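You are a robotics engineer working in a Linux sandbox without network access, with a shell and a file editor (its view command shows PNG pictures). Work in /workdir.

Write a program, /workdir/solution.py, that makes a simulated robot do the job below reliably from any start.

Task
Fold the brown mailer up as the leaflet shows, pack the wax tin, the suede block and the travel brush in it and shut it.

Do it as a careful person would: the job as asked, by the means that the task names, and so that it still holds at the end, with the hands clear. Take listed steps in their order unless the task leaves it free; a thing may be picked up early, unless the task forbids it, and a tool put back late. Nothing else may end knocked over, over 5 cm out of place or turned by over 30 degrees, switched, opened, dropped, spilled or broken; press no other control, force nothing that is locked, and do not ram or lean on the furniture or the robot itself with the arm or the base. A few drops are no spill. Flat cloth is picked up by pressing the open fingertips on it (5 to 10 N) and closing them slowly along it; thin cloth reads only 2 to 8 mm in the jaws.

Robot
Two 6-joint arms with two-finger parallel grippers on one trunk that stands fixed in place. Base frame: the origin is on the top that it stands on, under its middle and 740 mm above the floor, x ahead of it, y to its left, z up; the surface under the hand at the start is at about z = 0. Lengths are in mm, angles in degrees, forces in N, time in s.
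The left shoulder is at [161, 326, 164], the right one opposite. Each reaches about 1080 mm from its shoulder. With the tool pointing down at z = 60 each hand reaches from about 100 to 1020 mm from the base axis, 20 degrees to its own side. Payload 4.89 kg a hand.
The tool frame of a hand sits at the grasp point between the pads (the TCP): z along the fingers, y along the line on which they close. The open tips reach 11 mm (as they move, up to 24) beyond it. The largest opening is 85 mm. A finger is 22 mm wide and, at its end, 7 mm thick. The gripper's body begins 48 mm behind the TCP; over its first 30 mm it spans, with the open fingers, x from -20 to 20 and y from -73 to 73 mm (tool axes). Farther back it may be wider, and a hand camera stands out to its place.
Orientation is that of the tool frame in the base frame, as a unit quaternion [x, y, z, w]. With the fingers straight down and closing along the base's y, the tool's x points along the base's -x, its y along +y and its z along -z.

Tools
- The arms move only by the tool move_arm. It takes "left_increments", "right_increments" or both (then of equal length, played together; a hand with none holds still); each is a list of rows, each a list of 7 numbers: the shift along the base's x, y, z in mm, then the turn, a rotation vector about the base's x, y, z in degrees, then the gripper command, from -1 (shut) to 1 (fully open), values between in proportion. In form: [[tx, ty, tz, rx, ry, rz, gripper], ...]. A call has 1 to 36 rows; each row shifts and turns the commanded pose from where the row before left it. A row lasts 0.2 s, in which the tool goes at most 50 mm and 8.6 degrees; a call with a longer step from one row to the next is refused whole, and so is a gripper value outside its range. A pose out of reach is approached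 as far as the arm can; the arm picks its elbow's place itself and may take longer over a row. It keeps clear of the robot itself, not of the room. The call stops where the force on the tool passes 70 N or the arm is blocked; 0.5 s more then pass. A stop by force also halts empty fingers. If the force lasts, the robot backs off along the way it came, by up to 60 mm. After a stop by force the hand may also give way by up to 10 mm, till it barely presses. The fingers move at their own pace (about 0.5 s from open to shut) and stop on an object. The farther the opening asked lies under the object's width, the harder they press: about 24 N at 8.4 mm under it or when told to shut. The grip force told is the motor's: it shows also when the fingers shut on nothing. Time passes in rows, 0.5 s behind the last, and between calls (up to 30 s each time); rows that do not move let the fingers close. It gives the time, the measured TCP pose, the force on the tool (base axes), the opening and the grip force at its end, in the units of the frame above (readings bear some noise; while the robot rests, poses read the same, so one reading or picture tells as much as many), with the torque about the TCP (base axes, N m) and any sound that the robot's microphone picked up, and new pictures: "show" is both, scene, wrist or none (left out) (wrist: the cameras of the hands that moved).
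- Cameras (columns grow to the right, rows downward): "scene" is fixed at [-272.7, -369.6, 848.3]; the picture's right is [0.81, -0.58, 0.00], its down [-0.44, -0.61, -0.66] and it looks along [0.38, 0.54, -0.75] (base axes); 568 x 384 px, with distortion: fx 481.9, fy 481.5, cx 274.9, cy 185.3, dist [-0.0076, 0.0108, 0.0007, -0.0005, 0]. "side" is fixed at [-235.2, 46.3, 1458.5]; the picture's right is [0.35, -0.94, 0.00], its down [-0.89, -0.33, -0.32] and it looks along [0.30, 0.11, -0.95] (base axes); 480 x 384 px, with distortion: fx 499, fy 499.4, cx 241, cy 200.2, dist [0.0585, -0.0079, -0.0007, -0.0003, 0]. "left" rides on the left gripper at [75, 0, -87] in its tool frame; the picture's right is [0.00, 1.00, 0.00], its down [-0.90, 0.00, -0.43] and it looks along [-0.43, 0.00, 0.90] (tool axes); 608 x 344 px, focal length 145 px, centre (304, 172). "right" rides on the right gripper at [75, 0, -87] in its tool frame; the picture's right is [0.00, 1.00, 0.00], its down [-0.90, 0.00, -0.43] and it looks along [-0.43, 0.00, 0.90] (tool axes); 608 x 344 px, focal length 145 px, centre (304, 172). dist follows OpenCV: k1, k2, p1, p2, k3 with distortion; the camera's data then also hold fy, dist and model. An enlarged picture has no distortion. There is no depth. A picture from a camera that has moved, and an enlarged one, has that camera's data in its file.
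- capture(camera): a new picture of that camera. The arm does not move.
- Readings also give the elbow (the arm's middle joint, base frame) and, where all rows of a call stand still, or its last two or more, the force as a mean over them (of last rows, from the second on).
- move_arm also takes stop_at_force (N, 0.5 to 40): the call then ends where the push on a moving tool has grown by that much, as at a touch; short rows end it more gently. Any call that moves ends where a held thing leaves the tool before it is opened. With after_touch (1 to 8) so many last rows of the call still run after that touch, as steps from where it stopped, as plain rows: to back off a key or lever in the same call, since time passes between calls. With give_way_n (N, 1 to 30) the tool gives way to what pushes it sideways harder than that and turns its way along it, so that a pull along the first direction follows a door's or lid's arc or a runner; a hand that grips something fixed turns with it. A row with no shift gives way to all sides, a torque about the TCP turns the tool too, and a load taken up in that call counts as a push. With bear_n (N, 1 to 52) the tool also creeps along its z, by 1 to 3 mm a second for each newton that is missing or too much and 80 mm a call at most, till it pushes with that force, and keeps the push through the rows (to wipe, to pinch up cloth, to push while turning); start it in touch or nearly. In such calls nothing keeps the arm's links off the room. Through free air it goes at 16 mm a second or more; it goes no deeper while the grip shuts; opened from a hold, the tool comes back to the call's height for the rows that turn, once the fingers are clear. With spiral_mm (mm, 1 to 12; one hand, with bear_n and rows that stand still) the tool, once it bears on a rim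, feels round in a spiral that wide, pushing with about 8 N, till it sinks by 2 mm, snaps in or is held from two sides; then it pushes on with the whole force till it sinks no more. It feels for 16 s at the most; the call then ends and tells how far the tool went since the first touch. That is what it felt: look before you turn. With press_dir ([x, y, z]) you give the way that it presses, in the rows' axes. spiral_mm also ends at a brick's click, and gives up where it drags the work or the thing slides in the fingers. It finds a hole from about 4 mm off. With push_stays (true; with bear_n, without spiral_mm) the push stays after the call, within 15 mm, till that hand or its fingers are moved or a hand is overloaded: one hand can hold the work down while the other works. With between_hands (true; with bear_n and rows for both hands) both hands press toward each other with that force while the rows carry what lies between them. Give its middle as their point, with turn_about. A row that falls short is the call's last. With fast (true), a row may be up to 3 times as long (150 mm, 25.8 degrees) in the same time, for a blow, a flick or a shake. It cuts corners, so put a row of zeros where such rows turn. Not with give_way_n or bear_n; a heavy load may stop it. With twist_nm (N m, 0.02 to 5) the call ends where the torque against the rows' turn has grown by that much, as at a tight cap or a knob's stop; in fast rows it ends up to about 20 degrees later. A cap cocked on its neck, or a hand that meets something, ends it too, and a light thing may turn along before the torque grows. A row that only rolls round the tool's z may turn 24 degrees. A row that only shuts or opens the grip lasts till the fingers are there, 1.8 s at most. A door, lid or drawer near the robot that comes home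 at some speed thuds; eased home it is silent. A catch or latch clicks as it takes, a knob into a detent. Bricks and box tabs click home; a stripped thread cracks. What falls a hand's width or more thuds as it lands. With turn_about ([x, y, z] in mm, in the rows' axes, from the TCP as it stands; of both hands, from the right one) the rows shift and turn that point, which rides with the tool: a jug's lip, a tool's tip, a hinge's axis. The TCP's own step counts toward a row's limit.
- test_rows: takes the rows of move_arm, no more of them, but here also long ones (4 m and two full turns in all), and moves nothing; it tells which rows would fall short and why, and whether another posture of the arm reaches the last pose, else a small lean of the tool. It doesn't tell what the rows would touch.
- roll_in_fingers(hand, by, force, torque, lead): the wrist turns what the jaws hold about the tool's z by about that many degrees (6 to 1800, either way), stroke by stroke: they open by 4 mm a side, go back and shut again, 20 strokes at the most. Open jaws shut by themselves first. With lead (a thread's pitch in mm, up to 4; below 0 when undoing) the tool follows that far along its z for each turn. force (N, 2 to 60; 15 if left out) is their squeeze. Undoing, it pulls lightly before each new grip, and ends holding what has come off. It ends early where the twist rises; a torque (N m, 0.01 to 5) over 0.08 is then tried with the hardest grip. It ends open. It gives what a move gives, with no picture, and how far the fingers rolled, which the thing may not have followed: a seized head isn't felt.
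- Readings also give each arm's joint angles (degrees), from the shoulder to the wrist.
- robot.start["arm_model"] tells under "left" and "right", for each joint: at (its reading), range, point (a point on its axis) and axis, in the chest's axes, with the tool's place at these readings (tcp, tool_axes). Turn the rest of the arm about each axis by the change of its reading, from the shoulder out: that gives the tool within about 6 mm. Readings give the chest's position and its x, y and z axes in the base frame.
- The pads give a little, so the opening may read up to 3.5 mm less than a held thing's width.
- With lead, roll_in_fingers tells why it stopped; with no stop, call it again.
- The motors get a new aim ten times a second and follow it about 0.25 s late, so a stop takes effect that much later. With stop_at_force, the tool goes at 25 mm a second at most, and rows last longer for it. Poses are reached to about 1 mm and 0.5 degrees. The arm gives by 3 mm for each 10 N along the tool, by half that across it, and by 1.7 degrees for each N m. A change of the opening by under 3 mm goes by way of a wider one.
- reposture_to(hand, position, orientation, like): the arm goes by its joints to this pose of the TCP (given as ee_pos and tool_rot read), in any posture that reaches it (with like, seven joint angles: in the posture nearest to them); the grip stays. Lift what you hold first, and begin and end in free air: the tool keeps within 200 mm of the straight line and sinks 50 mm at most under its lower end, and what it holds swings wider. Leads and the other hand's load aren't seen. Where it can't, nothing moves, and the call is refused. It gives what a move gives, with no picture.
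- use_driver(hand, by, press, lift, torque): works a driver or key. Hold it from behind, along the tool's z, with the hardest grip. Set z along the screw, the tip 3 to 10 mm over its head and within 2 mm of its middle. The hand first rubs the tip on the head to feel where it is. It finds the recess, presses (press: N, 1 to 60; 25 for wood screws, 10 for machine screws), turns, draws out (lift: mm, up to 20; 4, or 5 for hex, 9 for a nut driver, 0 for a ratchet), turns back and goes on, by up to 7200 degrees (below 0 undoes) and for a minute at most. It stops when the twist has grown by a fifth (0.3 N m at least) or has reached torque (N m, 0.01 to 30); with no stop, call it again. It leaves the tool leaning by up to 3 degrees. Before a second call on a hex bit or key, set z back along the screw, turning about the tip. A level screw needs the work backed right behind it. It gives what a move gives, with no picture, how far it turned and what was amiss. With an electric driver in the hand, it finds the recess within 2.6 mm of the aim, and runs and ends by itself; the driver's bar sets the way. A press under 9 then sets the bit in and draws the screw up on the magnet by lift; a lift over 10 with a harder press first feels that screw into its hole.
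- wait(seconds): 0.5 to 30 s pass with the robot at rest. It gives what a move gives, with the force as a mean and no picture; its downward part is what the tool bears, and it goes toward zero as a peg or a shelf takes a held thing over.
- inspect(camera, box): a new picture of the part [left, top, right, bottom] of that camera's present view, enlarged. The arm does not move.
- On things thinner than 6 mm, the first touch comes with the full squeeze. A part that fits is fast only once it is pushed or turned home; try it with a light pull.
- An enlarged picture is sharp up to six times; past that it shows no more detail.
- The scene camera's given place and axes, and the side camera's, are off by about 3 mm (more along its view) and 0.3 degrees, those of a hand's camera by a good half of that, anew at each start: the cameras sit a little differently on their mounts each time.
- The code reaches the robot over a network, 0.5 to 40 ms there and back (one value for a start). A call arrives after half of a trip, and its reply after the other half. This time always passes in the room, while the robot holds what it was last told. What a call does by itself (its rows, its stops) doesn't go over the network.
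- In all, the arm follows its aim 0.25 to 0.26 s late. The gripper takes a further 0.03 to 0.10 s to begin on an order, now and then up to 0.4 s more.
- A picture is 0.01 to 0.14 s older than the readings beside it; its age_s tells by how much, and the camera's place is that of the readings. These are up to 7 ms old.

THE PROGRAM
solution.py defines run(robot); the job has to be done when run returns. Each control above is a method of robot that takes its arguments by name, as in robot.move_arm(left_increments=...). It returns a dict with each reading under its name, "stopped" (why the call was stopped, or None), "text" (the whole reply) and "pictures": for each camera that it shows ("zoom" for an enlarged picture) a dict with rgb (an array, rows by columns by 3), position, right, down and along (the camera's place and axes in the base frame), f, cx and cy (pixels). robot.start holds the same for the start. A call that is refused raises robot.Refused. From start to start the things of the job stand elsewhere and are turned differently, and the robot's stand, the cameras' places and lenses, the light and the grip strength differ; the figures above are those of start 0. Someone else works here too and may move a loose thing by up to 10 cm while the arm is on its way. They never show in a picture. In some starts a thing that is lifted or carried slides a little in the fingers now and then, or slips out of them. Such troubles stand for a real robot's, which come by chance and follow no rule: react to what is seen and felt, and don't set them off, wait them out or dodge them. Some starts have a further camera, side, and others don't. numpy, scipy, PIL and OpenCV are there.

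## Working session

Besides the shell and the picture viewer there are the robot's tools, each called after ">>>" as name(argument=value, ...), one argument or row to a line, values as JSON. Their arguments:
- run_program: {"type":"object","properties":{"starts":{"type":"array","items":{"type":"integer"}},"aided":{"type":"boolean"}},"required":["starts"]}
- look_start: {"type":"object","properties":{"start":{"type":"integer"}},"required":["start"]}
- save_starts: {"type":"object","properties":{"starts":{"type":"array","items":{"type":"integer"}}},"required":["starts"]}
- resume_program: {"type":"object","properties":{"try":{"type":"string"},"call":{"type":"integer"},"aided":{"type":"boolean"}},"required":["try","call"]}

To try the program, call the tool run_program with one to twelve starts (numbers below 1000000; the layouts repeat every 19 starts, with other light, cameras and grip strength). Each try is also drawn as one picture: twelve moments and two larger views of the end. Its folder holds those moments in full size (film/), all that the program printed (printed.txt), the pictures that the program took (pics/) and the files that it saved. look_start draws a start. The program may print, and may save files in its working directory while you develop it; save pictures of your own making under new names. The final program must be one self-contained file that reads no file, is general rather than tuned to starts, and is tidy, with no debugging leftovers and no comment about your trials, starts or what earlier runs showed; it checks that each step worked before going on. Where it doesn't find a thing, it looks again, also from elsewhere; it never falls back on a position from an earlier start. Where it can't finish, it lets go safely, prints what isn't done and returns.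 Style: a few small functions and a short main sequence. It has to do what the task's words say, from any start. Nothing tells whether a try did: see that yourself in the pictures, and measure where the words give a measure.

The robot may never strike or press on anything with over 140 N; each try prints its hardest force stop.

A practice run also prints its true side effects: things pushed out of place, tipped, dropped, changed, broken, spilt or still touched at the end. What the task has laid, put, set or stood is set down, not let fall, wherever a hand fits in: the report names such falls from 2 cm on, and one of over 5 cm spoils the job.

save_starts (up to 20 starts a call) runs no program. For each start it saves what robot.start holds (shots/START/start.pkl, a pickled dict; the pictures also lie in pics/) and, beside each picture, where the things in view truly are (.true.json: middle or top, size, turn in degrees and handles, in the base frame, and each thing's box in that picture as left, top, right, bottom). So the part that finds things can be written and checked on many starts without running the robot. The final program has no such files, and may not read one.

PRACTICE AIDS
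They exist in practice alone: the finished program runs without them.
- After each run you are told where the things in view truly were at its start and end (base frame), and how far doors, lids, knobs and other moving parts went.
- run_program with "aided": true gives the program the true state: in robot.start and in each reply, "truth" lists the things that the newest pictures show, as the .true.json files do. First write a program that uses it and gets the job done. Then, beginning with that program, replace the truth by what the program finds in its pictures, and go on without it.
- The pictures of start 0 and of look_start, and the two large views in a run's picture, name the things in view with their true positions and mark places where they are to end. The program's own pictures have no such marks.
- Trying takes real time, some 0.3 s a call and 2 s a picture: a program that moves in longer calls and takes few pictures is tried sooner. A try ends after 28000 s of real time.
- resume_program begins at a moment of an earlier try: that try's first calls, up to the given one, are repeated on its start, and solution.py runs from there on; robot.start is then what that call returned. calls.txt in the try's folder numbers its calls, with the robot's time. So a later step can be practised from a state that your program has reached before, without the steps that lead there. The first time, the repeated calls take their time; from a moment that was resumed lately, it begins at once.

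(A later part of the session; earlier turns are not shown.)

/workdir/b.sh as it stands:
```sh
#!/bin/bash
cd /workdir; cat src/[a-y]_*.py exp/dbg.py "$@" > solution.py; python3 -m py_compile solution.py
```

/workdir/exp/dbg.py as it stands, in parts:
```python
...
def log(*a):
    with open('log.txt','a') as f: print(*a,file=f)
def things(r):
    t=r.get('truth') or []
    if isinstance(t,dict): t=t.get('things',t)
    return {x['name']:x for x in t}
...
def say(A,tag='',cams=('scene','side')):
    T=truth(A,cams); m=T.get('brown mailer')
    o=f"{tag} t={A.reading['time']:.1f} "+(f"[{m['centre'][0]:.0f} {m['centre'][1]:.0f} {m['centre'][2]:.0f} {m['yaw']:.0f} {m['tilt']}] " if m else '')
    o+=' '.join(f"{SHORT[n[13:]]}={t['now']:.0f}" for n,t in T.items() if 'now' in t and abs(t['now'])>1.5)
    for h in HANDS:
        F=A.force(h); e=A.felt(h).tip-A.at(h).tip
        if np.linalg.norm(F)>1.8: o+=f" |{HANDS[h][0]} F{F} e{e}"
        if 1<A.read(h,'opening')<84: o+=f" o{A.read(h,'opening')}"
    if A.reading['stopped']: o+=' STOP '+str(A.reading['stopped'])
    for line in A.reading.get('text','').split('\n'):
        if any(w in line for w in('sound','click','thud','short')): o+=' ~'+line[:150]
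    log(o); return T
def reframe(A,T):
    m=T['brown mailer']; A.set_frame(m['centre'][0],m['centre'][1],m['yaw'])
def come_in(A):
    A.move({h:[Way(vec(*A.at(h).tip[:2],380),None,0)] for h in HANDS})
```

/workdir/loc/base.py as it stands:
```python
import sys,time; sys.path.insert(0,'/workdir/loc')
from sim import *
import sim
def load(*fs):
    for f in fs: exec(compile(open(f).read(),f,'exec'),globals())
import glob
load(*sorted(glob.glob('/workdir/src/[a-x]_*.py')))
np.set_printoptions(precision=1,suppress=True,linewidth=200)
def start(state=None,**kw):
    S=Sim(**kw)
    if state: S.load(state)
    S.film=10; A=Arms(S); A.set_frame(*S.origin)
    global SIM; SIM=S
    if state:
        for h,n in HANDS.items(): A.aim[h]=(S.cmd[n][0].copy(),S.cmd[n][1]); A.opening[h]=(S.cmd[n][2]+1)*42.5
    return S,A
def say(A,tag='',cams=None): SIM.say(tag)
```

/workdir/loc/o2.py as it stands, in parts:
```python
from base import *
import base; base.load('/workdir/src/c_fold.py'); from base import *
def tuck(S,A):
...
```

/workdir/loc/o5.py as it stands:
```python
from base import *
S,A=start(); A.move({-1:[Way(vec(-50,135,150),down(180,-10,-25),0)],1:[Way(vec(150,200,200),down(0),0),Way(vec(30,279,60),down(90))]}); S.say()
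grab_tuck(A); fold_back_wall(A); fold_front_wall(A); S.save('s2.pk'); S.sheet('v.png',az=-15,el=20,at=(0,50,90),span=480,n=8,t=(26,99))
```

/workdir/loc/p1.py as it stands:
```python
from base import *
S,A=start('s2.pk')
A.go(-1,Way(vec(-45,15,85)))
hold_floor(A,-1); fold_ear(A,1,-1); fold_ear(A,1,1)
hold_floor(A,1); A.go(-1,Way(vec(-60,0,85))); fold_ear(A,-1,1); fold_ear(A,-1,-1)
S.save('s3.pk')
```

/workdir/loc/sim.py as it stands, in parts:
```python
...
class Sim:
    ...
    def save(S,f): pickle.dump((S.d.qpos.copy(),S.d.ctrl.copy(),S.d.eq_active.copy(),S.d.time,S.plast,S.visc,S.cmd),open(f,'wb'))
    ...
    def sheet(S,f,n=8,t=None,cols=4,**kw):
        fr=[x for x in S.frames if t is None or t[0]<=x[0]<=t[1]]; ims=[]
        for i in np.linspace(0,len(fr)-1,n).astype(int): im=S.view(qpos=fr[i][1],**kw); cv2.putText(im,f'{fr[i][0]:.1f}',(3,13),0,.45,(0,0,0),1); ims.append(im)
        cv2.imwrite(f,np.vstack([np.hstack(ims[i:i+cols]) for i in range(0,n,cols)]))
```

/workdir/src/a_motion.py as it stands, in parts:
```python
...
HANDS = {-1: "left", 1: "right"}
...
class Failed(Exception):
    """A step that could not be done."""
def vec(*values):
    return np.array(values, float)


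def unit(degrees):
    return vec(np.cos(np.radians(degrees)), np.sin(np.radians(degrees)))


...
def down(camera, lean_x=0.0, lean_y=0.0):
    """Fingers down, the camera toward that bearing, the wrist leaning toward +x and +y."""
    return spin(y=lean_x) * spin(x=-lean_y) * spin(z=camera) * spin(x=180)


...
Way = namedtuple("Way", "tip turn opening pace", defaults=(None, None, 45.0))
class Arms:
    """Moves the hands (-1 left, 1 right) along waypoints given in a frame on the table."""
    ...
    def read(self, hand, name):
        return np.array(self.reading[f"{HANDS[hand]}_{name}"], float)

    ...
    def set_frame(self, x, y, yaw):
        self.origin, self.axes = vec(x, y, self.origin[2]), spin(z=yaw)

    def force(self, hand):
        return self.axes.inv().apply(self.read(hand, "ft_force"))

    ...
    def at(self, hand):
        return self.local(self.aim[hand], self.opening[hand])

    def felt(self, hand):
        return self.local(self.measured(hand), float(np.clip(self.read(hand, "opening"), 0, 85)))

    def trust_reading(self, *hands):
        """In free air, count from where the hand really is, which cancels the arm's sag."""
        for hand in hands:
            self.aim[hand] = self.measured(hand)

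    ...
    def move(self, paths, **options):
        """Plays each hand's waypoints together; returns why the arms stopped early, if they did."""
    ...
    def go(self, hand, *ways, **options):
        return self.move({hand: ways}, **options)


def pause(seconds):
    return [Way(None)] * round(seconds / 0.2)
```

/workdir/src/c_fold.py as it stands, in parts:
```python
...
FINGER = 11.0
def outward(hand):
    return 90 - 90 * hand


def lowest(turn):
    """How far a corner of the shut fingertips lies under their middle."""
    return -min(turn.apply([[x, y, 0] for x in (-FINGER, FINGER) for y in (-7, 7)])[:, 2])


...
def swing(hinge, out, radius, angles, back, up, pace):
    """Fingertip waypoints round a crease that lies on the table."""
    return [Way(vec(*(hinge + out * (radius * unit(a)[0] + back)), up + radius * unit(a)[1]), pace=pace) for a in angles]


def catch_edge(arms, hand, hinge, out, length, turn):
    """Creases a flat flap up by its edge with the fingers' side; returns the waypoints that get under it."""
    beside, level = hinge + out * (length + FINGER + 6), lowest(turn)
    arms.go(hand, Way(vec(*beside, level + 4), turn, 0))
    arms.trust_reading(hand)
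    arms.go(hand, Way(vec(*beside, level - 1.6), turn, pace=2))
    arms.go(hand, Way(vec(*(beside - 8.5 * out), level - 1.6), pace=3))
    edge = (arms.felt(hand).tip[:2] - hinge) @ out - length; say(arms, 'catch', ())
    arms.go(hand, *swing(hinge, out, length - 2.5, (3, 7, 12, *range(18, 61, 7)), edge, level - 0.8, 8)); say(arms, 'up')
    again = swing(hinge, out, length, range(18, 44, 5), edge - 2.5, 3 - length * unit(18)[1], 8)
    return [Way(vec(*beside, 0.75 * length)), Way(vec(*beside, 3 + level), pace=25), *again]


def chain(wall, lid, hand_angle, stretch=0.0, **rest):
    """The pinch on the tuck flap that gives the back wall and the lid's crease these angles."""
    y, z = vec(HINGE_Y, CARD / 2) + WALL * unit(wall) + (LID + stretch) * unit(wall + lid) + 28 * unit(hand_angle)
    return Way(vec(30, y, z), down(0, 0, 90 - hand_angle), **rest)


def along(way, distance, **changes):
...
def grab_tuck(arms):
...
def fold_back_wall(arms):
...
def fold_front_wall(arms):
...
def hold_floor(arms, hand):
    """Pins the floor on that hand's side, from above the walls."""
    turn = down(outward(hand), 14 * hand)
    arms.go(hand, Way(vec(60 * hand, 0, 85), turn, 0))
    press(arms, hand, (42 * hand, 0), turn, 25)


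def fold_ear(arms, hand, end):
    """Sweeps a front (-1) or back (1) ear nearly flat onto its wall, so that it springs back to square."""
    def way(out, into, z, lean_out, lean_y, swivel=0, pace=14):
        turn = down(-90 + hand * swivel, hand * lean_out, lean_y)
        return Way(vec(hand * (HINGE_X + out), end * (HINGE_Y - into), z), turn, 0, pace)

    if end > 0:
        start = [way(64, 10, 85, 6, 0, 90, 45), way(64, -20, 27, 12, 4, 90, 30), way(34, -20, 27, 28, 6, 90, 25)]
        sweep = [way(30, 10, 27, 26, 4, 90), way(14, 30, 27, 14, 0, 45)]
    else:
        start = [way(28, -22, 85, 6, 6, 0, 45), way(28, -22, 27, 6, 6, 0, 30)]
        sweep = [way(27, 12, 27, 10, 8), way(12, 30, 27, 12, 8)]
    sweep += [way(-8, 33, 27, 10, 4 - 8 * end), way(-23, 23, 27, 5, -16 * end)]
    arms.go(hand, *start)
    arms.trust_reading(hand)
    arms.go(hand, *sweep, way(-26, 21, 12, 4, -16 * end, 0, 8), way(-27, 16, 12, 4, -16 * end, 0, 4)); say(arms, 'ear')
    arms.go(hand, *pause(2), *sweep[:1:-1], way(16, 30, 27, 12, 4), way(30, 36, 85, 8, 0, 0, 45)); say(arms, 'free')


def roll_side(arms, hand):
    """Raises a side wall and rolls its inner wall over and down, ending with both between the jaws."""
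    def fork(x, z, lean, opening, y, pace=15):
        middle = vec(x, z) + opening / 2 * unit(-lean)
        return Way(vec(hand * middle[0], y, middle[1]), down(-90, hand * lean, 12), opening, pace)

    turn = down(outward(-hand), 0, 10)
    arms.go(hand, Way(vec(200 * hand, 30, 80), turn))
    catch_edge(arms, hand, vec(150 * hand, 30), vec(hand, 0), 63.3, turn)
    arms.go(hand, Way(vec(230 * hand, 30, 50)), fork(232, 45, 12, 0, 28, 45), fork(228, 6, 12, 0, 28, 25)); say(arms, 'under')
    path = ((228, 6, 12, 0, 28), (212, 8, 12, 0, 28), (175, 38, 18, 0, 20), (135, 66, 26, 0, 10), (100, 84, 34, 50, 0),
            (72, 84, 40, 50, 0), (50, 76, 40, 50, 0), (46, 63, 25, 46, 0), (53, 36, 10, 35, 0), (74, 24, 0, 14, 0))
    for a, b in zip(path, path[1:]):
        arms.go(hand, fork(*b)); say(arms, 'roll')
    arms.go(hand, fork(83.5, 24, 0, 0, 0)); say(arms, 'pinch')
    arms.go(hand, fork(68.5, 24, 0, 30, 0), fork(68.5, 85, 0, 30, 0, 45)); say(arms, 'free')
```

View /workdir/loc/v.png

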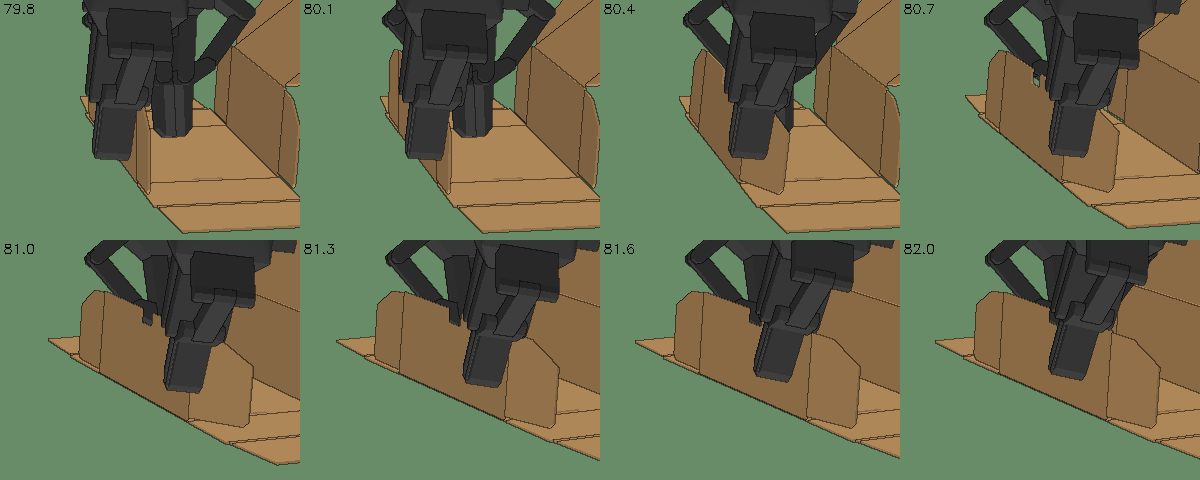

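```bash
cd /workdir; python3 - <<'E'
s=open('src/c_fold.py').read()
a=s.index("    if end > 0:"); b=s.index("def roll_side")
s=s[:a]+'''    if end > 0:
        start = [way(64, 10, 85, 6, 0, 90, 45), way(64, -20, 32, 12, 4, 90, 30), way(34, -20, 32, 28, 6, 90, 25)]
        sweep = [way(30, 10, 32, 26, 4, 90), way(14, 30, 33, 14, 0, 45)]
    else:
        start = [way(28, -22, 85, 6, 0, 0, 45), way(28, -22, 33, 6, 0, 0, 30)]
        sweep = [way(27, 12, 33, 10, 3), way(12, 30, 33, 12, 6)]
    sweep += [way(-8, 32, 33, 10, 2 - 8 * end), way(-19, 26, 27, 5, -16 * end)]
    arms.go(hand, *start)
    arms.trust_reading(hand)
    arms.go(hand, *sweep, way(-26, 21, 12, 4, -16 * end, 0, 8), way(-27, 16, 12, 4, -16 * end, 0, 4)); say(arms, 'ear')
    arms.go(hand, *pause(2), *sweep[:1:-1], way(16, 30, 33, 12, 4), way(30, 36, 85, 8, 0, 0, 45)); say(arms, 'free')


'''+s[b:]
open('src/c_fold.py','w').write(s)
E
cd loc; python3 p1.py
```

```text
ear t=83.0 [261.5 0.1 -0.0 -73.1 0] front=91 back=86 lid=-49 tuck=39 feR=14 | L.pad>floor:35 R.pad>feR:1 L.coupler>front:13 R.finger>feR:13 R.finger>front:17 R.spring>front:53
free t=86.9 [261.9 0.1 -0.0 -72.6 0] front=90 back=86 lid=-49 tuck=39 feR=14 | L.pad>floor:34 R.finger>front:11 R.spring>front:52 L.coupler>front:7
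ear t=95.9 [261.9 0.1 -0.0 -72.6 0] front=99 back=86 lid=-49 tuck=39 feR=14 | L.pad>floor:22 R.finger>feR:0 R.follower>front:56 L.coupler>front:19 R.finger>front:9
free t=100.0 [261.7 0.2 -0.0 -72.4 0] front=90 back=86 lid=-49 tuck=39 feR=14 | L.pad>floor:20 L.coupler>front:21 R.follower>front:54 R.finger>front:9 R.finger>feR:2
ear t=115.0 [240.1 -100.1 21.2 -60.4 26] front=91 back=75 lid=-47 tuck=39 feR=14 beL=8 wL=-51 | L.pad>floor:14 R.pad>front:55 L.finger>wL:4 L.finger>beL:16 L.follower>wL:14 L.spring>wL:6 L.pad>beL:20 L.box>tuck:13 L.follower>beL:4
free t=119.1 [240.2 -100.0 21.1 -60.6 26] front=91 back=73 lid=-50 tuck=39 feR=14 beL=10 wL=-51 | 
ear t=123.5 [241.1 -102.6 21.2 -60.7 26] front=91 back=72 lid=-50 tuck=39 feR=14 beL=10 wL=-50 | L.finger>beL:1
free t=127.4 [241.1 -102.6 21.2 -60.7 26] front=91 back=72 lid=-50 tuck=39 feR=14 beL=10 wL=-50 | 
```

```bash
cd /workdir; python3 - <<'E'
s=open('src/c_fold.py').read()
a=s.index("    if end > 0:"); b=s.index("    sweep += [")
s=s[:a]+'''    if end > 0:
        start = [way(64, 10, 85, 6, 0, 90, 45), way(64, -20, 14, 12, 10, 90, 30), way(32, -18, 12, 28, 14, 90, 25)]
        sweep = [way(30, 14, 12, 26, 10, 90), way(16, 29, 33, 16, 0, 45)]
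    else:
        start = [way(30, -26, 85, 2, -10, 0, 45), way(30, -20, 10, 2, -15, 0, 30)]
        sweep = [way(29, 11, 10, 9, -11, 20), way(15, 29, 33, 12, 4)]
'''+s[b:]
open('src/c_fold.py','w').write(s)
E
cd loc; python3 p1.py
```

```text
ear t=83.6 [240.4 -8.1 -0.0 -90.1 0] front=78 back=86 lid=-49 tuck=39 feR=166 | L.pad>floor:31 R.pad>feR:2 R.finger>feR:11 !Relbow=6 !Rself=49
free t=87.5 [240.4 -8.1 -0.0 -90.1 0] front=84 back=86 lid=-49 tuck=39 feR=95 | L.pad>floor:10 R.pad>feR:2 R.finger>feR:1
ear t=96.5 [240.3 -8.1 -0.0 -90.1 0] front=84 back=71 lid=-50 tuck=39 feR=95 beR=163 | L.pad>floor:10 R.finger>beR:4 R.palm>wR:2 R.pad>beR:2
free t=100.6 [240.3 -8.1 -0.0 -90.1 0] front=84 back=74 lid=-50 tuck=39 feR=95 beR=94 | L.pad>floor:10 R.pad>beR:2 R.finger>beR:1
ear t=114.2 [240.3 -8.1 -0.0 -90.1 0] front=84 back=63 lid=-50 tuck=39 feR=95 beR=94 beL=162 | L.pad>floor:10 R.pad>floor:10 L.finger>beL:2 L.spring>wL:1 L.driver>wL:1 L.pad>beL:2 !Lleaf=14
free t=118.3 [240.3 -8.1 -0.0 -90.1 0] front=84 back=69 lid=-50 tuck=39 feR=95 beR=94 beL=93 | R.pad>floor:10 L.pad>beL:2 L.finger>beL:1
ear t=123.3 [240.3 -8.1 -0.0 -90.1 0] front=75 back=69 lid=-50 tuck=39 feR=95 beR=94 feL=167 beL=93 | R.pad>floor:10 L.pad>feL:2 L.finger>feL:2 L.follower>feL:1
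free t=127.2 [240.3 -8.1 -0.0 -90.1 0] front=82 back=69 lid=-50 tuck=39 feR=95 beR=94 feL=95 beL=93 | R.pad>floor:10 L.pad>feL:2 L.finger>feL:1
```

```bash
cd /workdir/loc; cat > p3.py <<'E'
from base import *
S,A=start('s3.pk'); roll_side(A,-1); t=S.d.time
S.sheet('v.png',az=-100,el=12,at=(-110,0,60),span=300,n=12,t=(t-17,t-1))
hold_floor(A,-1); A.go(1,Way(vec(60,0,85))); roll_side(A,1); S.save('s4.pk')
E
python3 p3.py | sed 's/lid=-50 tuck=39//'
```

```text
catch t=133.3 [240.3 -8.1 -0.0 -90.1 0] front=82 back=69  feR=95 beR=94 feL=95 beL=93 | R.pad>floor:10 L.pad>table:6 L.pad>iL:4
up t=135.8 [240.3 -8.2 -0.0 -90.1 0] front=82 back=69  feR=95 beR=94 feL=95 beL=93 oL=9 tL=26 iL=26 | L.pad>table:5 R.pad>floor:10 L.pad>iL:7
under t=139.3 [240.3 -8.2 -0.0 -90.1 0] front=82 back=69  feR=95 beR=94 feL=95 beL=93 tL=9 iL=9 | R.pad>floor:10 L.pad>iL:0
roll t=140.2 [240.3 -8.2 -0.0 -90.1 0] front=82 back=69  feR=95 beR=94 feL=95 beL=93 oL=3 tL=16 iL=16 | R.pad>floor:10 L.finger>iL:1
roll t=141.5 [240.3 -8.2 -0.0 -90.1 0] front=82 back=69  feR=95 beR=94 feL=95 beL=93 oL=12 tL=29 iL=29 | R.pad>floor:10 L.finger>iL:1 L.follower>iL:1
roll t=142.8 [240.3 -8.2 -0.0 -90.1 0] front=82 back=69  feR=95 beR=94 feL=95 beL=93 oL=52 tL=24 iL=22 | R.pad>floor:10 L.follower>iL:0 L.finger>iL:1
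roll t=143.7 [240.3 -8.2 -0.0 -90.1 0] front=82 back=69  feR=95 beR=94 feL=95 beL=93 oL=71 tL=28 iL=26 | R.pad>floor:10 L.finger>iL:0 L.pad>iL:1
roll t=144.6 [240.3 -8.2 -0.0 -90.1 0] front=82 back=69  feR=95 beR=94 feL=95 beL=93 oL=85 tL=30 iL=28 | R.pad>floor:10 L.pad>iL:1
roll t=145.5 [240.3 -8.2 -0.0 -90.1 0] front=82 back=69  feR=95 beR=94 feL=95 beL=93 oL=92 tL=40 iL=36 | R.pad>floor:10 L.pad>iL:1 L.pad>oL:1
roll t=146.4 [240.3 -8.2 -0.0 -90.1 0] front=82 back=69  feR=95 beR=94 feL=97 beL=93 oL=92 tL=50 iL=45 | R.pad>floor:10 L.pad>oL:2 L.pad>iL:1
roll t=147.3 [240.3 -8.2 -0.0 -90.1 0] front=82 back=69  feR=95 beR=94 feL=95 beL=93 oL=92 tL=70 iL=66 | R.pad>floor:10 L.pad>oL:4 L.pad>iL:1
roll t=148.2 [240.3 -8.2 -0.0 -90.1 0] front=82 back=69  feR=95 beR=94 feL=92 beL=91 oL=90 tL=85 iL=83 | R.pad>floor:10 L.pad>oL:7 L.pad>iL:2
pinch t=148.9 [240.4 -8.8 -0.0 -90.1 0] front=82 back=69  feR=95 beR=94 feL=89 beL=89 oL=90 tL=88 iL=93 | R.pad>floor:11 L.pad>oL:16 L.pad>iL:40
free t=150.0 [240.4 -8.8 -0.0 -90.1 0] front=82 back=69  feR=95 beR=94 feL=89 beL=89 oL=89 tL=88 iL=91 | R.pad>floor:10 L.pad>oL:16 L.pad>iL:40
catch t=164.6 [240.4 -8.8 -0.0 -90.1 0] front=82 back=69  feR=95 beR=94 feL=89 beL=89 oL=89 tL=88 iL=91 | R.pad>floor:10 L.pad>floor:10 R.pad>table:7 !Rw3=-2
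up t=167.1 [240.4 -8.8 -0.0 -90.1 0] front=82 back=69  feR=95 beR=94 oR=9 tR=26 iR=26 feL=89 beL=89 oL=89 tL=88 iL=91 | R.pad>table:5 L.pad>floor:10 R.pad>iR:6
under t=170.6 [240.4 -8.8 -0.0 -90.1 0] front=82 back=69  feR=95 beR=94 tR=9 iR=9 feL=89 beL=89 oL=89 tL=88 iL=91 | L.pad>floor:10 R.pad>iR:0
roll t=171.5 [240.4 -8.8 -0.0 -90.1 0] front=82 back=69  feR=95 beR=94 tR=15 iR=15 feL=89 beL=89 oL=89 tL=88 iL=91 | L.pad>floor:10 R.finger>iR:1
roll t=172.8 [240.4 -8.8 -0.0 -90.1 0] front=82 back=69  feR=95 beR=94 oR=13 tR=27 iR=27 feL=89 beL=89 oL=89 tL=88 iL=91 | L.pad>floor:10 R.finger>iR:1 R.follower>iR:1
roll t=174.1 [240.4 -8.8 -0.0 -90.1 0] front=82 back=69  feR=95 beR=94 oR=50 tR=23 iR=21 feL=89 beL=89 oL=89 tL=88 iL=91 | L.pad>floor:10 R.follower>iR:1 R.finger>iR:1
roll t=175.0 [240.4 -8.8 -0.0 -90.1 0] front=82 back=69  feR=95 beR=94 oR=70 tR=26 iR=24 feL=89 beL=89 oL=89 tL=88 iL=91 | L.pad>floor:10 R.finger>iR:0 R.pad>iR:1
roll t=175.9 [240.4 -8.8 -0.0 -90.1 0] front=82 back=69  feR=95 beR=94 oR=84 tR=30 iR=27 feL=89 beL=89 oL=89 tL=88 iL=91 | L.pad>floor:10 R.pad>iR:1
roll t=176.8 [240.4 -8.8 -0.0 -90.1 0] front=82 back=69  feR=95 beR=94 oR=88 tR=42 iR=38 feL=89 beL=89 oL=89 tL=88 iL=91 | L.pad>floor:10 R.pad>iR:1
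roll t=177.7 [240.4 -8.8 -0.0 -90.1 0] front=82 back=69  feR=95 beR=94 oR=88 tR=52 iR=47 feL=89 beL=89 oL=89 tL=88 iL=91 | L.pad>floor:10 R.pad>oR:1 R.pad>iR:1
roll t=178.6 [240.4 -8.8 -0.0 -90.1 0] front=82 back=69  feR=88 beR=88 oR=87 tR=69 iR=69 feL=89 beL=89 oL=89 tL=88 iL=91 | L.pad>floor:10 R.pad>oR:2 R.pad>iR:1
roll t=179.5 [240.4 -8.8 -0.0 -90.1 0] front=82 back=69  feR=88 beR=89 oR=89 tR=86 iR=86 feL=89 beL=89 oL=89 tL=88 iL=91 | L.pad>floor:10 R.pad>iR:2 R.pad>oR:4
pinch t=180.2 [240.4 -8.8 -0.0 -90.1 0] front=81 back=69  feR=89 beR=88 oR=89 tR=90 iR=91 feL=89 beL=89 oL=89 tL=88 iL=91 | L.pad>floor:10 R.pad>iR:26 R.pad>oR:22
free t=181.3 [240.4 -8.8 -0.0 -90.1 0] front=81 back=69  feR=89 beR=89 oR=89 tR=89 iR=90 feL=89 beL=89 oL=89 tL=88 iL=91 | L.pad>floor:10 R.pad>oR:7 R.pad>iR:11
```

View /workdir/loc/v.png

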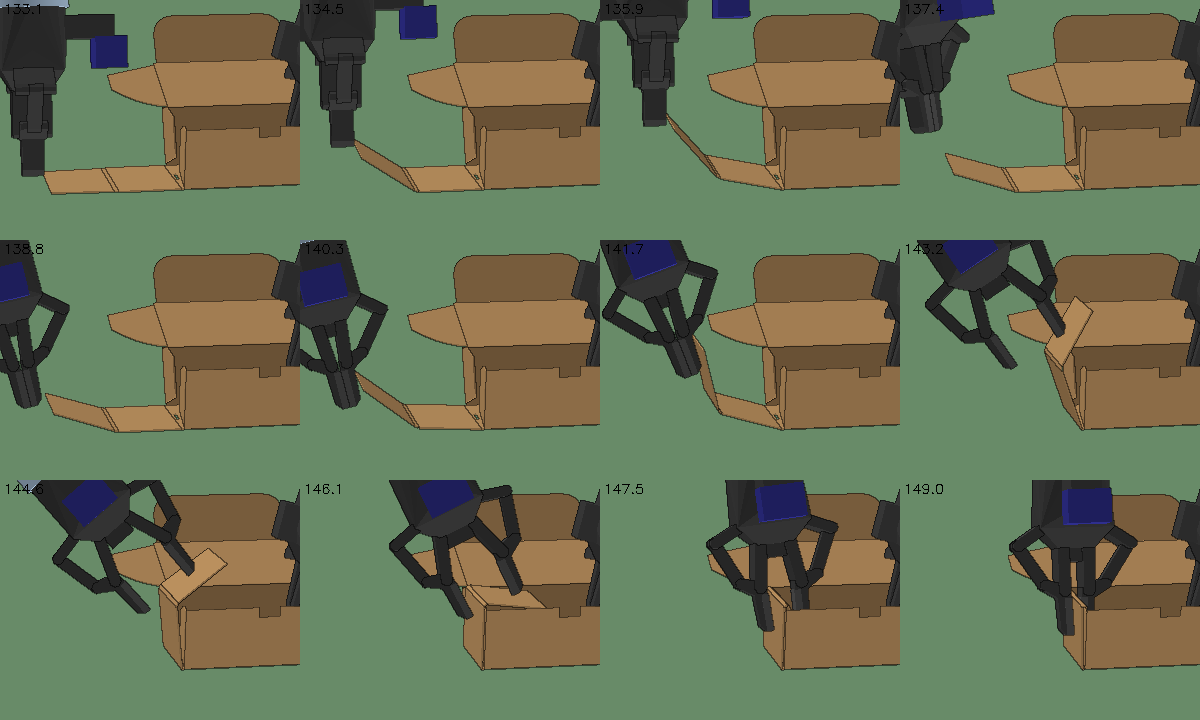

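```bash
cd /workdir; python3 - <<'E'
s=open('src/c_fold.py').read()
s=s.replace("turn = down(outward(-hand), 0, 10)","turn = down(outward(hand), 0, 10)")
s=s.replace("""    for a, b in zip(path, path[1:]):
        arms.go(hand, fork(*b)); say(arms, 'roll')
""","""    arms.go(hand, *(fork(*p) for p in path[1:7])); say(arms, 'roll')
    arms.go(hand, *(fork(*p) for p in path[7:9])); say(arms, 'roll', ())
    arms.go(hand, fork(*path[9])); say(arms, 'roll')
""")
open('src/c_fold.py','w').write(s)
E
cd loc; python3 p3.py | grep -E '!|free' | sed 's/lid=-50 tuck=39//'; cd ..
cat > exp/f3.py <<'E'
def run(robot):
    A=Arms(robot); reframe(A,things(robot.start))
    come_in(A)
    A.move({-1:[Way(vec(-100,100,380),down(180)),Way(vec(15,135,60),down(180,-10,-25))],1:[Way(vec(150,200,380),down(0)),Way(vec(30,279,60),down(90))]})
    grab_tuck(A)
    A.set_frame(238,-10,-90); A.move({1:[chain(0,0,58,pace=20)],-1:[Way(vec(-62,-30,50),down(-90,-15,-15))]}); A.set_frame(240,-10,-90)
    fold_back_wall(A); fold_front_wall(A)
    A.go(-1,Way(vec(-45,15,85)))
    hold_floor(A,-1); fold_ear(A,1,-1); fold_ear(A,1,1)
    hold_floor(A,1); A.go(-1,Way(vec(-60,0,85))); fold_ear(A,-1,1); fold_ear(A,-1,-1)
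    roll_side(A,-1); hold_floor(A,-1); A.go(1,Way(vec(60,0,85))); roll_side(A,1)
    A.move({h:[Way(vec(60*h,0,85)),Way(vec(130*h,0,160),down(-90))] for h in HANDS}); say(A,'end',('scene','side','left','right'))
E
./b.sh exp/f3.py
```

```text
free t=147.0 [240.4 -8.8 -0.0 -90.1 0] front=82 back=69  feR=95 beR=94 feL=89 beL=89 oL=89 tL=88 iL=91 | R.pad>floor:10 L.pad>oL:10 L.pad>iL:13
free t=171.5 [240.4 -8.8 -0.0 -90.1 0] front=81 back=69  feR=89 beR=89 oR=89 tR=89 iR=90 feL=89 beL=89 oL=89 tL=88 iL=91 | L.pad>floor:10 R.pad>oR:8 R.pad>iR:9
```

>>> run_program(
  starts=[10],
  aided=true,
)

```text
start 10: the program ran to its end; ended at 187 s after 142 calls; force stops 0; side effects: none; picture: runs/015_start10/film.png
truly, at the start (base frame, mm): brown mailer middle [200.0, 42.0, 1.0], turned -90.0 degrees; wax tin middle [120.0, -162.0, 9.0], turned -101.0 degrees; brown mailer inside top [204.0, 42.0, 2.0], turned -90.0 degrees; suede block middle [181.0, 374.0, 8.0], turned 127.0 degrees; travel brush middle [28.0, -180.0, 11.0], turned -127.0 degrees; mailer leaflet middle [475.0, 472.0, 133.0], turned -90.0 degrees; brown mailer right lid wing middle [358.0, -58.0, 1.0], turned to 0.0 degrees (shut 90.0, open 0.0); brown mailer tuck flap middle [433.0, 42.0, 1.0], turned to -0.0 degrees (shut 90.0, open 0.0); brown mailer left lid wing middle [358.0, 143.0, 1.0], turned to 0.0 degrees (shut 90.0, open 0.0); brown mailer lid middle [358.0, 42.0, 1.0], turned to -0.0 degrees (shut 90.0, open 0.0); brown mailer right back ear middle [277.0, -62.0, 1.0], turned to 0.0 degrees (shut 90.0, open 0.0); brown mailer left back ear middle [278.0, 147.0, 1.0], turned to 0.0 degrees (shut 90.0, open 0.0); brown mailer back wall middle [279.0, 42.0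, 1.0], turned to -0.0 degrees (shut 90.0, open 0.0)
truly, at the end (base frame, mm): brown mailer middle [201.0, 43.0, 1.0], turned -90.0 degrees; wax tin middle [120.0, -162.0, 9.0], turned -101.0 degrees; brown mailer inside top [205.0, 43.0, 2.0], turned -90.0 degrees; suede block middle [181.0, 374.0, 8.0], turned 127.0 degrees; travel brush middle [28.0, -180.0, 11.0], turned -127.0 degrees; brown mailer right inner wall middle [201.0, -140.0, 1.0], turned to -0.0 degrees (shut 90.0, open 0.0); brown mailer left back ear middle [279.0, 148.0, 1.0], turned to 0.3 degrees (shut 90.0, open 0.0); brown mailer right wall top middle [201.0, -107.0, 1.0], turned to 0.7 degrees (shut 90.0, open 0.0); brown mailer left outer wall middle [202.0, 160.0, 1.0], turned to 0.0 degrees (shut 90.0, open 0.0); brown mailer right outer wall middle [201.0, -74.0, 1.0], turned to -0.0 degrees (shut 90.0, open 0.0); brown mailer left wall top middle [202.0, 194.0, 1.0], turned to -0.0 degrees (shut 90.0, open 0.0); brown mailer right back ear middle [279.0, -61.0, 1.0], turned to 0.5 degrees (shut 90.0, open 0.0); brown mailer back wall middle [281.0, 43.0, 1.0], turned to 0.0 degrees (shut 90.0, open 0.0); brown mailer left inner wall middle [202.0, 226.0, 1.0], turned to -0.0 degrees (shut 90.0, open 0.0); brown mailer left front ear middle [124.0, 148.0, 1.0], turned to 0.0 degrees (shut 90.0, open 0.0); brown mailer left lid wing middle [360.0, 144.0, 1.0], turned to 0.2 degrees (shut 90.0, open 0.0)
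truly, parts that move: brown mailer right lid wing turns from 90 (shut) to 0 (open) degrees: 0 at the start, 0 to 0.4 on the way, 0.4 at the end; brown mailer tuck flap turns from 90 (shut) to 0 (open) degrees: -0 at the start, -0 to 0.1 on the way, 0.1 at the end; brown mailer left lid wing turns from 90 (shut) to 0 (open) degrees: 0 at the start, 0 to 0.3 on the way, 0.2 at the end; brown mailer lid turns from 90 (shut) to 0 (open) degrees: -0 at the start, -0.1 to 0.1 on the way, -0 at the end; brown mailer right back ear turns from 90 (shut) to 0 (open) degrees: 0 at the start, 0 to 0.5 on the way, 0.5 at the end; brown mailer left back ear turns from 90 (shut) to 0 (open) degrees: 0 at the start, 0 to 0.3 on the way, 0.3 at the end; brown mailer back wall turns from 90 (shut) to 0 (open) degrees: -0 at the start, -0.1 to 0.1 on the way, 0 at the end; brown mailer right outer wall turns from 90 (shut) to 0 (open) degrees: -0 at the start, -0 to 0.4 on the way, -0 at the end
```

```bash
cd /workdir; cat $(ls -d runs/*|tail -1)/log.txt
```

```text
press t=9.9  |l F[-3.6 -3.3 32.9] e[ 1.2  0.6 11. ]
catch t=13.2  |l F[-5.8 -4.  33. ] e[ 1.1  0.6 11. ] |r F[-0.4  5.3  0.9] e[-0.1  3.3  1.6]
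up t=15.7 [200 42 1 -90 0]  |l F[-3.6 -3.4 33.2] e[ 1.2  0.7 11. ]
tuck t=19.3 [200 42 1 -90 0]  |l F[-4.1 -2.7 33.1] e[ 1.3  0.7 11. ]
pinch t=26.0  |l F[-3.8 -3.4 33.5] e[ 1.3  0.7 11. ]
press t=32.7 [200 42 1 -90 0]  |l F[-4.4 -5.5 32.2] e[ 0.  -0.3 10.6]
D t=41.4 [200 42 1 -90 0]  |l F[-3.4 -4.8 32.2] e[ 0.2 -0.1 10.6]
free t=51.3 [200 42 1 -90 0]  |l F[-2.9 -4.5 31.9] e[ 0.5  0.1 10.6] o39.8
catch t=62.6  |l F[-5.1 -1.4 30.1] e[ 0.7 -0.3 10.8] |r F[ 0.3 -5.8 12.3] e[-1.  -4.   3.1]
up t=65.1 [200 42 1 -90 0]  |l F[-5.3 -1.9 30.8] e[ 0.7 -0.3 10.8]
front t=69.7 [200 42 1 -90 0]  |l F[-5.  -0.5 30.6] e[ 0.8 -0.3 10.8]
free t=79.1 [200 42 1 -90 0]  |l F[-4.1 -0.3 29.7] e[ 0.9 -0.3 10.8]
ear t=90.6 [200 42 1 -90 0]  |l F[-3.  -4.2 20.2] e[2.  1.5 7.9]
free t=94.6 [200 42 1 -90 0]  |l F[-3.5 -2.8 20.6] e[2.1 1.7 7.9]
ear t=103.8 [200 42 1 -90 0]  |l F[-1.9 -2.8 19.2] e[2.3 2.  8. ]
free t=108.0 [200 42 1 -90 0]  |l F[-1.6 -3.1 20.4] e[2.3 2.1 8. ]
ear t=122.4 [201 42 2 -90 0]  |r F[ 1.8 -3.7 25.6] e[-0.3  0.5  9.8]
free t=126.6 [201 42 2 -90 0]  |r F[ 3.5 -3.4 25. ] e[-0.4  0.5  9.8]
ear t=131.8 [201 42 2 -90 0]  |r F[ 2.5 -1.8 26. ] e[-0.4  0.6  9.8]
free t=135.8 [201 42 2 -90 0]  |r F[ 2.4 -1.6 25.2] e[-0.5  0.6  9.8]
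catch t=142.2  |l F[-2.5  0.1  5. ] e[-0.6  0.5  0.9] |r F[ 3.  -2.7 26. ] e[-0.5  0.7  9.8]
up t=144.7 [201 42 2 -90 0]  |r F[ 2.1 -3.2 25.4] e[-0.5  0.7  9.8]
under t=148.3 [201 42 2 -90 0]  |r F[ 1.8 -3.4 25.9] e[-0.6  0.8  9.8]
roll t=152.1 [201 42 2 -90 0]  o50.5 |r F[ 2.1 -2.1 24.6] e[-0.6  0.9  9.8]
roll t=153.6  o35.6 |r F[ 2.2 -2.9 25.3] e[-0.6  0.9  9.8]
roll t=154.5 [201 42 2 -90 0]  o14.2 |r F[ 2.6 -3.  25.9] e[-0.6  0.9  9.8]
pinch t=155.3 [201 42 2 -90 0]  |r F[ 1.6 -1.8 24.8] e[-0.6  0.9  9.8]
free t=156.7 [201 42 2 -90 0]  o30.3 |r F[ 2.3 -1.8 25.5] e[-0.6  0.9  9.8]
catch t=168.1  |l F[ 0.1 -4.5 25.1] e[-0.4 -0.   8. ] |r F[ 1.8 -0.7  3.3] e[0.1 1.  0.8]
up t=170.6 [201 42 1 -90 0]  |l F[ 0.1 -4.  26. ] e[-0.4  0.1  8. ]
under t=174.2 [201 42 1 -90 0]  |l F[ 1.9 -3.2 25.6] e[-0.4  0.2  8. ]
roll t=178.0 [201 42 1 -90 0]  |l F[ 0.1 -3.6 25.7] e[-0.4  0.3  8. ] o49.7
roll t=179.4  |l F[ 0.3 -3.2 25.5] e[-0.4  0.3  8. ] o34.7
roll t=180.4 [202 42 1 -90 0]  |l F[-0.  -3.9 25.4] e[-0.4  0.3  8. ] o13.9
pinch t=181.7 [202 42 1 -90 0]  |l F[ 0.6 -2.7 25. ] e[-0.4  0.3  8. ]
free t=183.3 [202 42 1 -90 0]  |l F[ 0.4 -4.  25.1] e[-0.4  0.4  8. ] o30.0
end t=186.9 [201 43 1 -90 0]  o30.0
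```

```bash
cd /workdir; head -14 runs/015_start10/calls.txt | cut -c1-150; cat > exp/f4.py <<'E'
def run(robot):
    A=Arms(robot); A.set_frame(200,42,-90); A.opening={-1:0,1:0}
    def st(tag): log(tag,'cmd',A.at(1).tip,'is',np.round(A.felt(1).tip,2),'F',A.force(1),'T',A.read(1,'wrist_torque'))
    st('0'); p=A.felt(1).tip.copy(); y=p[1]
    A.aim[1]=(A.aim[1][0]+[-3.3,0,-1.6],A.aim[1][1])
    for z in(-1,-.3,.5,1.2,2,3,5):
        A.go(1,Way(vec(p[0],y-2.5,z),pace=3)); st('up')
    say(A,'a')
    for pen,pace in((2.5,8),(4,8),(4,2),(2.5,2)):
        A.go(1,Way(vec(30,279,6))); A.trust_reading(1); A.go(1,Way(vec(30,279,-1.6),pace=2)); A.go(1,Way(vec(30,272.5-pen,-1.6),pace=3)); st('catch')
        A.go(1,Way(vec(30,272.5-pen,5),pace=pace)); st(f'{pen} {pace}'); say(A,'b')
E
./b.sh exp/f4.py
```

```text
1 1.4 s move_arm
2 6.7 s move_arm
3 7.7 s move_arm
4 9.2 s move_arm
5 9.9 s move_arm
6 10.9 s move_arm
7 12.0 s move_arm
8 13.2 s move_arm
9 15.7 s move_arm
10 15.7 s capture
11 15.8 s capture
12 19.3 s move_arm
13 19.4 s capture
14 19.4 s capture
```

>>> resume_program(
  try="runs/015_start10",
  call=8,
  aided=true,
)

```text
start 10: the program ran to its end; ended at 36 s after 33 calls; force stops 0; side effects: care box lid is still touched; care box flap is still touched; picture: runs/016_start10/film.png
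truly, at the start (base frame, mm): brown mailer middle [200.0, 42.0, 1.0], turned -90.0 degrees; wax tin middle [120.0, -162.0, 9.0], turned -101.0 degrees; brown mailer inside top [204.0, 42.0, 2.0], turned -90.0 degrees; suede block middle [181.0, 374.0, 8.0], turned 127.0 degrees; travel brush middle [28.0, -180.0, 11.0], turned -127.0 degrees; mailer leaflet middle [475.0, 472.0, 133.0], turned -90.0 degrees; brown mailer right lid wing middle [358.0, -58.0, 1.0], turned to 0.0 degrees (shut 90.0, open 0.0); brown mailer tuck flap middle [433.0, 42.0, 1.0], turned to -0.0 degrees (shut 90.0, open 0.0); brown mailer left lid wing middle [358.0, 143.0, 1.0], turned to 0.0 degrees (shut 90.0, open 0.0); brown mailer lid middle [358.0, 42.0, 1.0], turned to -0.0 degrees (shut 90.0, open 0.0); brown mailer right back ear middle [277.0, -62.0, 1.0], turned to 0.0 degrees (shut 90.0, open 0.0); brown mailer left back ear middle [278.0, 147.0, 1.0], turned to 0.0 degrees (shut 90.0, open 0.0); brown mailer back wall middle [279.0, 42.0, 1.0], turned to -0.0 degrees (shut 90.0, open 0.0)
truly, at the end (base frame, mm): brown mailer middle [200.0, 42.0, 1.0], turned -90.0 degrees; brown mailer inside top [204.0, 42.0, 2.0], turned -90.0 degrees; suede block middle [181.0, 374.0, 8.0], turned 127.0 degrees; brown mailer lid middle [358.0, 42.0, 1.0], turned to 0.1 degrees (shut 90.0, open 0.0); brown mailer back wall middle [280.0, 42.0, 1.0], turned to -0.1 degrees (shut 90.0, open 0.0); brown mailer tuck flap middle [433.0, 41.0, 4.0], turned to 5.8 degrees (shut 90.0, open 0.0); brown mailer right lid wing middle [358.0, -59.0, 1.0], turned to 0.3 degrees (shut 90.0, open 0.0); brown mailer right back ear middle [278.0, -63.0, 1.0], turned to 0.3 degrees (shut 90.0, open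 0.0); brown mailer left lid wing middle [359.0, 142.0, 1.0], turned to 0.3 degrees (shut 90.0, open 0.0); brown mailer left back ear middle [278.0, 146.0, 1.0], turned to 0.3 degrees (shut 90.0, open 0.0); brown mailer right outer wall middle [200.0, -75.0, 1.0], turned to 0.0 degrees (shut 90.0, open 0.0); brown mailer left outer wall middle [200.0, 159.0, 1.0], turned to -0.0 degrees (shut 90.0, open 0.0); brown mailer front wall middle [121.0, 42.0, 1.0], turned to 0.0 degrees (shut 90.0, open 0.0); brown mailer left wall top middle [200.0, 192.0, 1.0], turned to -0.0 degrees (shut 90.0, open 0.0); brown mailer right inner wall middle [200.0, -141.0, 1.0], turned to -0.0 degrees (shut 90.0, open 0.0); brown mailer right front ear middle [122.0, -63.0, 1.0], turned to 0.0 degrees (shut 90.0, open 0.0)
truly, parts that move: brown mailer right lid wing turns from 90 (shut) to 0 (open) degrees: 0 at the start, 0 to 0.3 on the way, 0.3 at the end; brown mailer tuck flap turns from 90 (shut) to 0 (open) degrees: -0 at the start, -0 to 6.1 on the way, 5.8 at the end; brown mailer left lid wing turns from 90 (shut) to 0 (open) degrees: 0 at the start, 0 to 0.3 on the way, 0.3 at the end; brown mailer lid turns from 90 (shut) to 0 (open) degrees: -0 at the start, -0 to 0.1 on the way, 0.1 at the end; brown mailer right back ear turns from 90 (shut) to 0 (open) degrees: 0 at the start, 0 to 0.3 on the way, 0.3 at the end; brown mailer left back ear turns from 90 (shut) to 0 (open) degrees: 0 at the start, 0 to 0.3 on the way, 0.3 at the end; brown mailer back wall turns from 90 (shut) to 0 (open) degrees: -0 at the start, -0.1 to -0 on the way, -0.1 at the end; brown mailer right outer wall turns from 90 (shut) to 0 (open) degrees: -0 at the start, -0 to -0 on the way, 0 at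 the end
```

```bash
cd /workdir; cat $(ls -d runs/*|tail -1)/log.txt
```

```text
0 cmd [ 29.6 272.7   0.8] is [ 29.6 272.7   0.8] F [0.  4.9 0.4] T [ 0.  -0.1 -0. ]
up cmd [ 29.6 270.2  -1. ] is [ 29.6 272.8   0.3] F [-0.5  2.6  0.2] T [ 0.  -0.1 -0. ]
up cmd [ 29.6 270.2  -0.3] is [ 29.1 272.9   0.6] F [ 0.6  2.8 -0.3] T [-0.  -0.1  0. ]
up cmd [ 29.6 270.2   0.5] is [ 29.  272.9   1.1] F [-1.   2.8  0.1] T [ 0.  -0.1 -0. ]
up cmd [ 29.6 270.2   1.2] is [ 28.8 272.9   1.9] F [-0.5  4.   0.2] T [ 0.  -0.1  0. ]
up cmd [ 29.6 270.2   2. ] is [ 28.9 272.9   2.4] F [-0.7  2.6 -0.6] T [-0.  -0.1 -0. ]
up cmd [ 29.6 270.2   3. ] is [ 29.7 272.8   3.9] F [-0.9  4.2  0.9] T [ 0.  -0.1 -0. ]
up cmd [ 29.6 270.2   5. ] is [ 29.6 272.6   5.2] F [-0.5  2.5 -0.9] T [ 0.  -0.1  0. ]
a t=18.3 [200 42 1 -90 0] tuck=5 |l F[-4.7 -3.6 33. ] e[ 0.1  0.  -0. ] |r F[-0.5  2.5 -0.9] e[0.  2.4 0.3]
catch cmd [ 30.  270.   -1.6] is [ 30.5 272.9  -0.1] F [-1.1  9.1  0.5] T [ 0.  -0.2 -0. ]
2.5 8 cmd [ 30. 270.   5.] is [ 30.7 272.7   5.2] F [-0.4  8.2 -1. ] T [ 0.  -0.2  0. ]
b t=22.5 [200 42 1 -90 0] tuck=6 |l F[-4.4 -3.3 32.3] e[ 0.1  0.  -0. ] |r F[-0.4  8.2 -1. ] e[0.7 2.7 0.2]
catch cmd [ 30.  268.5  -1.6] is [ 30.3 272.8  -0.3] F [-1.4  8.5  1.8] T [ 0.  -0.2  0. ]
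4 8 cmd [ 30.  268.5   5. ] is [ 30.5 272.5   5.5] F [-0.2  7.6  0. ] T [ 0.  -0.2  0. ]
b t=26.7 [200 42 1 -90 0] tuck=6 |l F[-4.5 -3.2 33.4] e[ 0.1  0.  -0. ] |r F[-0.2  7.6  0. ] e[0.5 4.  0.5]
catch cmd [ 30.  268.5  -1.6] is [ 29.7 272.7  -0.1] F [-0.6  8.5  0.3] T [-0.  -0.2 -0. ]
4 2 cmd [ 30.  268.5   5. ] is [ 29.8 272.6   5. ] F [-0.9  8.3 -0.1] T [ 0.  -0.2  0. ]
b t=31.5 [200 42 1 -90 0] tuck=6 |l F[-3.8 -3.8 32.8] e[ 0.2  0.1 -0. ] |r F[-0.9  8.3 -0.1] e[-0.2  4.1  0. ]
catch cmd [ 30.  270.   -1.6] is [ 30.  272.9  -0.1] F [-0.9  7.   2.6] T [ 0.  -0.1  0. ]
2.5 2 cmd [ 30. 270.   5.] is [ 29.9 272.5   4.8] F [0.4 5.9 0. ] T [ 0.  -0.1  0. ]
b t=36.4 [200 42 1 -90 0] tuck=6 |l F[-4.4 -2.6 33.7] e[ 0.2  0.1 -0. ] |r F[0.4 5.9 0. ] e[-0.1  2.5 -0.2]
```

```bash
cd /workdir; python3 - <<'E'
s=open('src/c_fold.py').read()
a=s.index("def catch_edge"); b=s.index("def chain")
s=s[:a]+'''def catch_edge(arms, hand, hinge, out, length, turn):
    """Creases a flat flap up by its edge with the fingers' side; returns the waypoints that get under it."""
    beside, level = hinge + out * (length + FINGER + 5), lowest(turn)
    for deeper in (0, 0.7, 1.4):
        arms.go(hand, Way(vec(*beside, level + 4), turn, 0))
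        arms.trust_reading(hand)
        arms.go(hand, Way(vec(*beside, level - 1.8 - deeper), turn, pace=2))
        arms.go(hand, Way(vec(*(beside - (9.5 + deeper) * out), level - 1.8 - deeper), pace=3))
        edge = (arms.felt(hand).tip[:2] - hinge) @ out - length; say(arms, 'catch', ())
        arms.go(hand, *swing(hinge, out, length - 4, (0, 3, 7, 12), edge, level - 0.8, 4),
                *swing(hinge, out, length - 3, range(18, 61, 7), edge, level - 0.8, 8)); say(arms, 'up')
        if arms.force(hand) @ vec(*out * unit(60)[0], unit(60)[1]) > 2:
            again = swing(hinge, out, length, range(18, 44, 5), edge - 2.5, 3 - length * unit(18)[1], 8)
            return [Way(vec(*beside, 0.75 * length)), Way(vec(*beside, 3 + level), pace=25), *again]
        arms.go(hand, Way(vec(*beside, 0.75 * length)))
    raise Failed("a flap would not lift")


'''+s[b:]
open('src/c_fold.py','w').write(s)
s=open('exp/f3.py').read()
s=s.replace("def run(robot):\n    A=Arms(robot);","def run(robot):\n    try: main(Arms(robot),robot)\n    except Failed as e: log('FAILED',e)\ndef main(A,robot):\n   ")
open('exp/f3.py','w').write(s)
s=open('exp/dbg.py').read()
s=s.replace("if np.linalg.norm(F)>1.8: o+=f\" |{HANDS[h][0]} F{F} e{e}\"","if F[2]>15 and np.linalg.norm(F[:2])<10: o+=f' |{HANDS[h][0]}{F[2]:.0f}'\n        elif np.linalg.norm(F)>1.8: o+=f\" |{HANDS[h][0]} F{F} e{e}\"")
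open('exp/dbg.py','w').write(s)
E
./b.sh exp/f3.py; cd loc; python3 o5.py | grep -E 'up|free'
```

```text
up t=14.5 [239.9 -9.9 0.1 -90.0 0] tuck=62 | R.pad>table:3 L.pad>lid:31 R.pad>tuck:5 !Rleaf=5
up t=21.4 [239.9 -9.9 0.1 -90.0 0] tuck=65 | R.pad>table:5 L.pad>lid:31 R.pad>tuck:1 !Rleaf=6
up t=28.3 [239.9 -9.9 0.1 -90.0 0] tuck=65 | R.pad>table:6 L.pad>lid:31 R.pad>tuck:1 !Rleaf=6Traceback (most recent call last):
  File "/workdir/loc/o5.py", line 3, in <module>
    grab_tuck(A); fold_back_wall(A); fold_front_wall(A); S.save('s2.pk'); S.sheet('v.png',az=-15,el=20,at=(0,50,90),span=480,n=8,t=(26,99))
    ~~~~~~~~~^^^
  File "/workdir/src/c_fold.py", line 67, in grab_tuck
    arms.go(1, *catch_edge(arms, 1, hinge, out, TUCK, down(90)), Way(vec(30, hinge[1] + 6, 25), pace=10)); say(arms, 'tuck')
                ~~~~~~~~~~^^^^^^^^^^^^^^^^^^^^^^^^^^^^^^^^^^^^^
  File "/workdir/src/c_fold.py", line 45, in catch_edge
    raise Failed("a flap would not lift")
base.Failed: a flap would not lift
```

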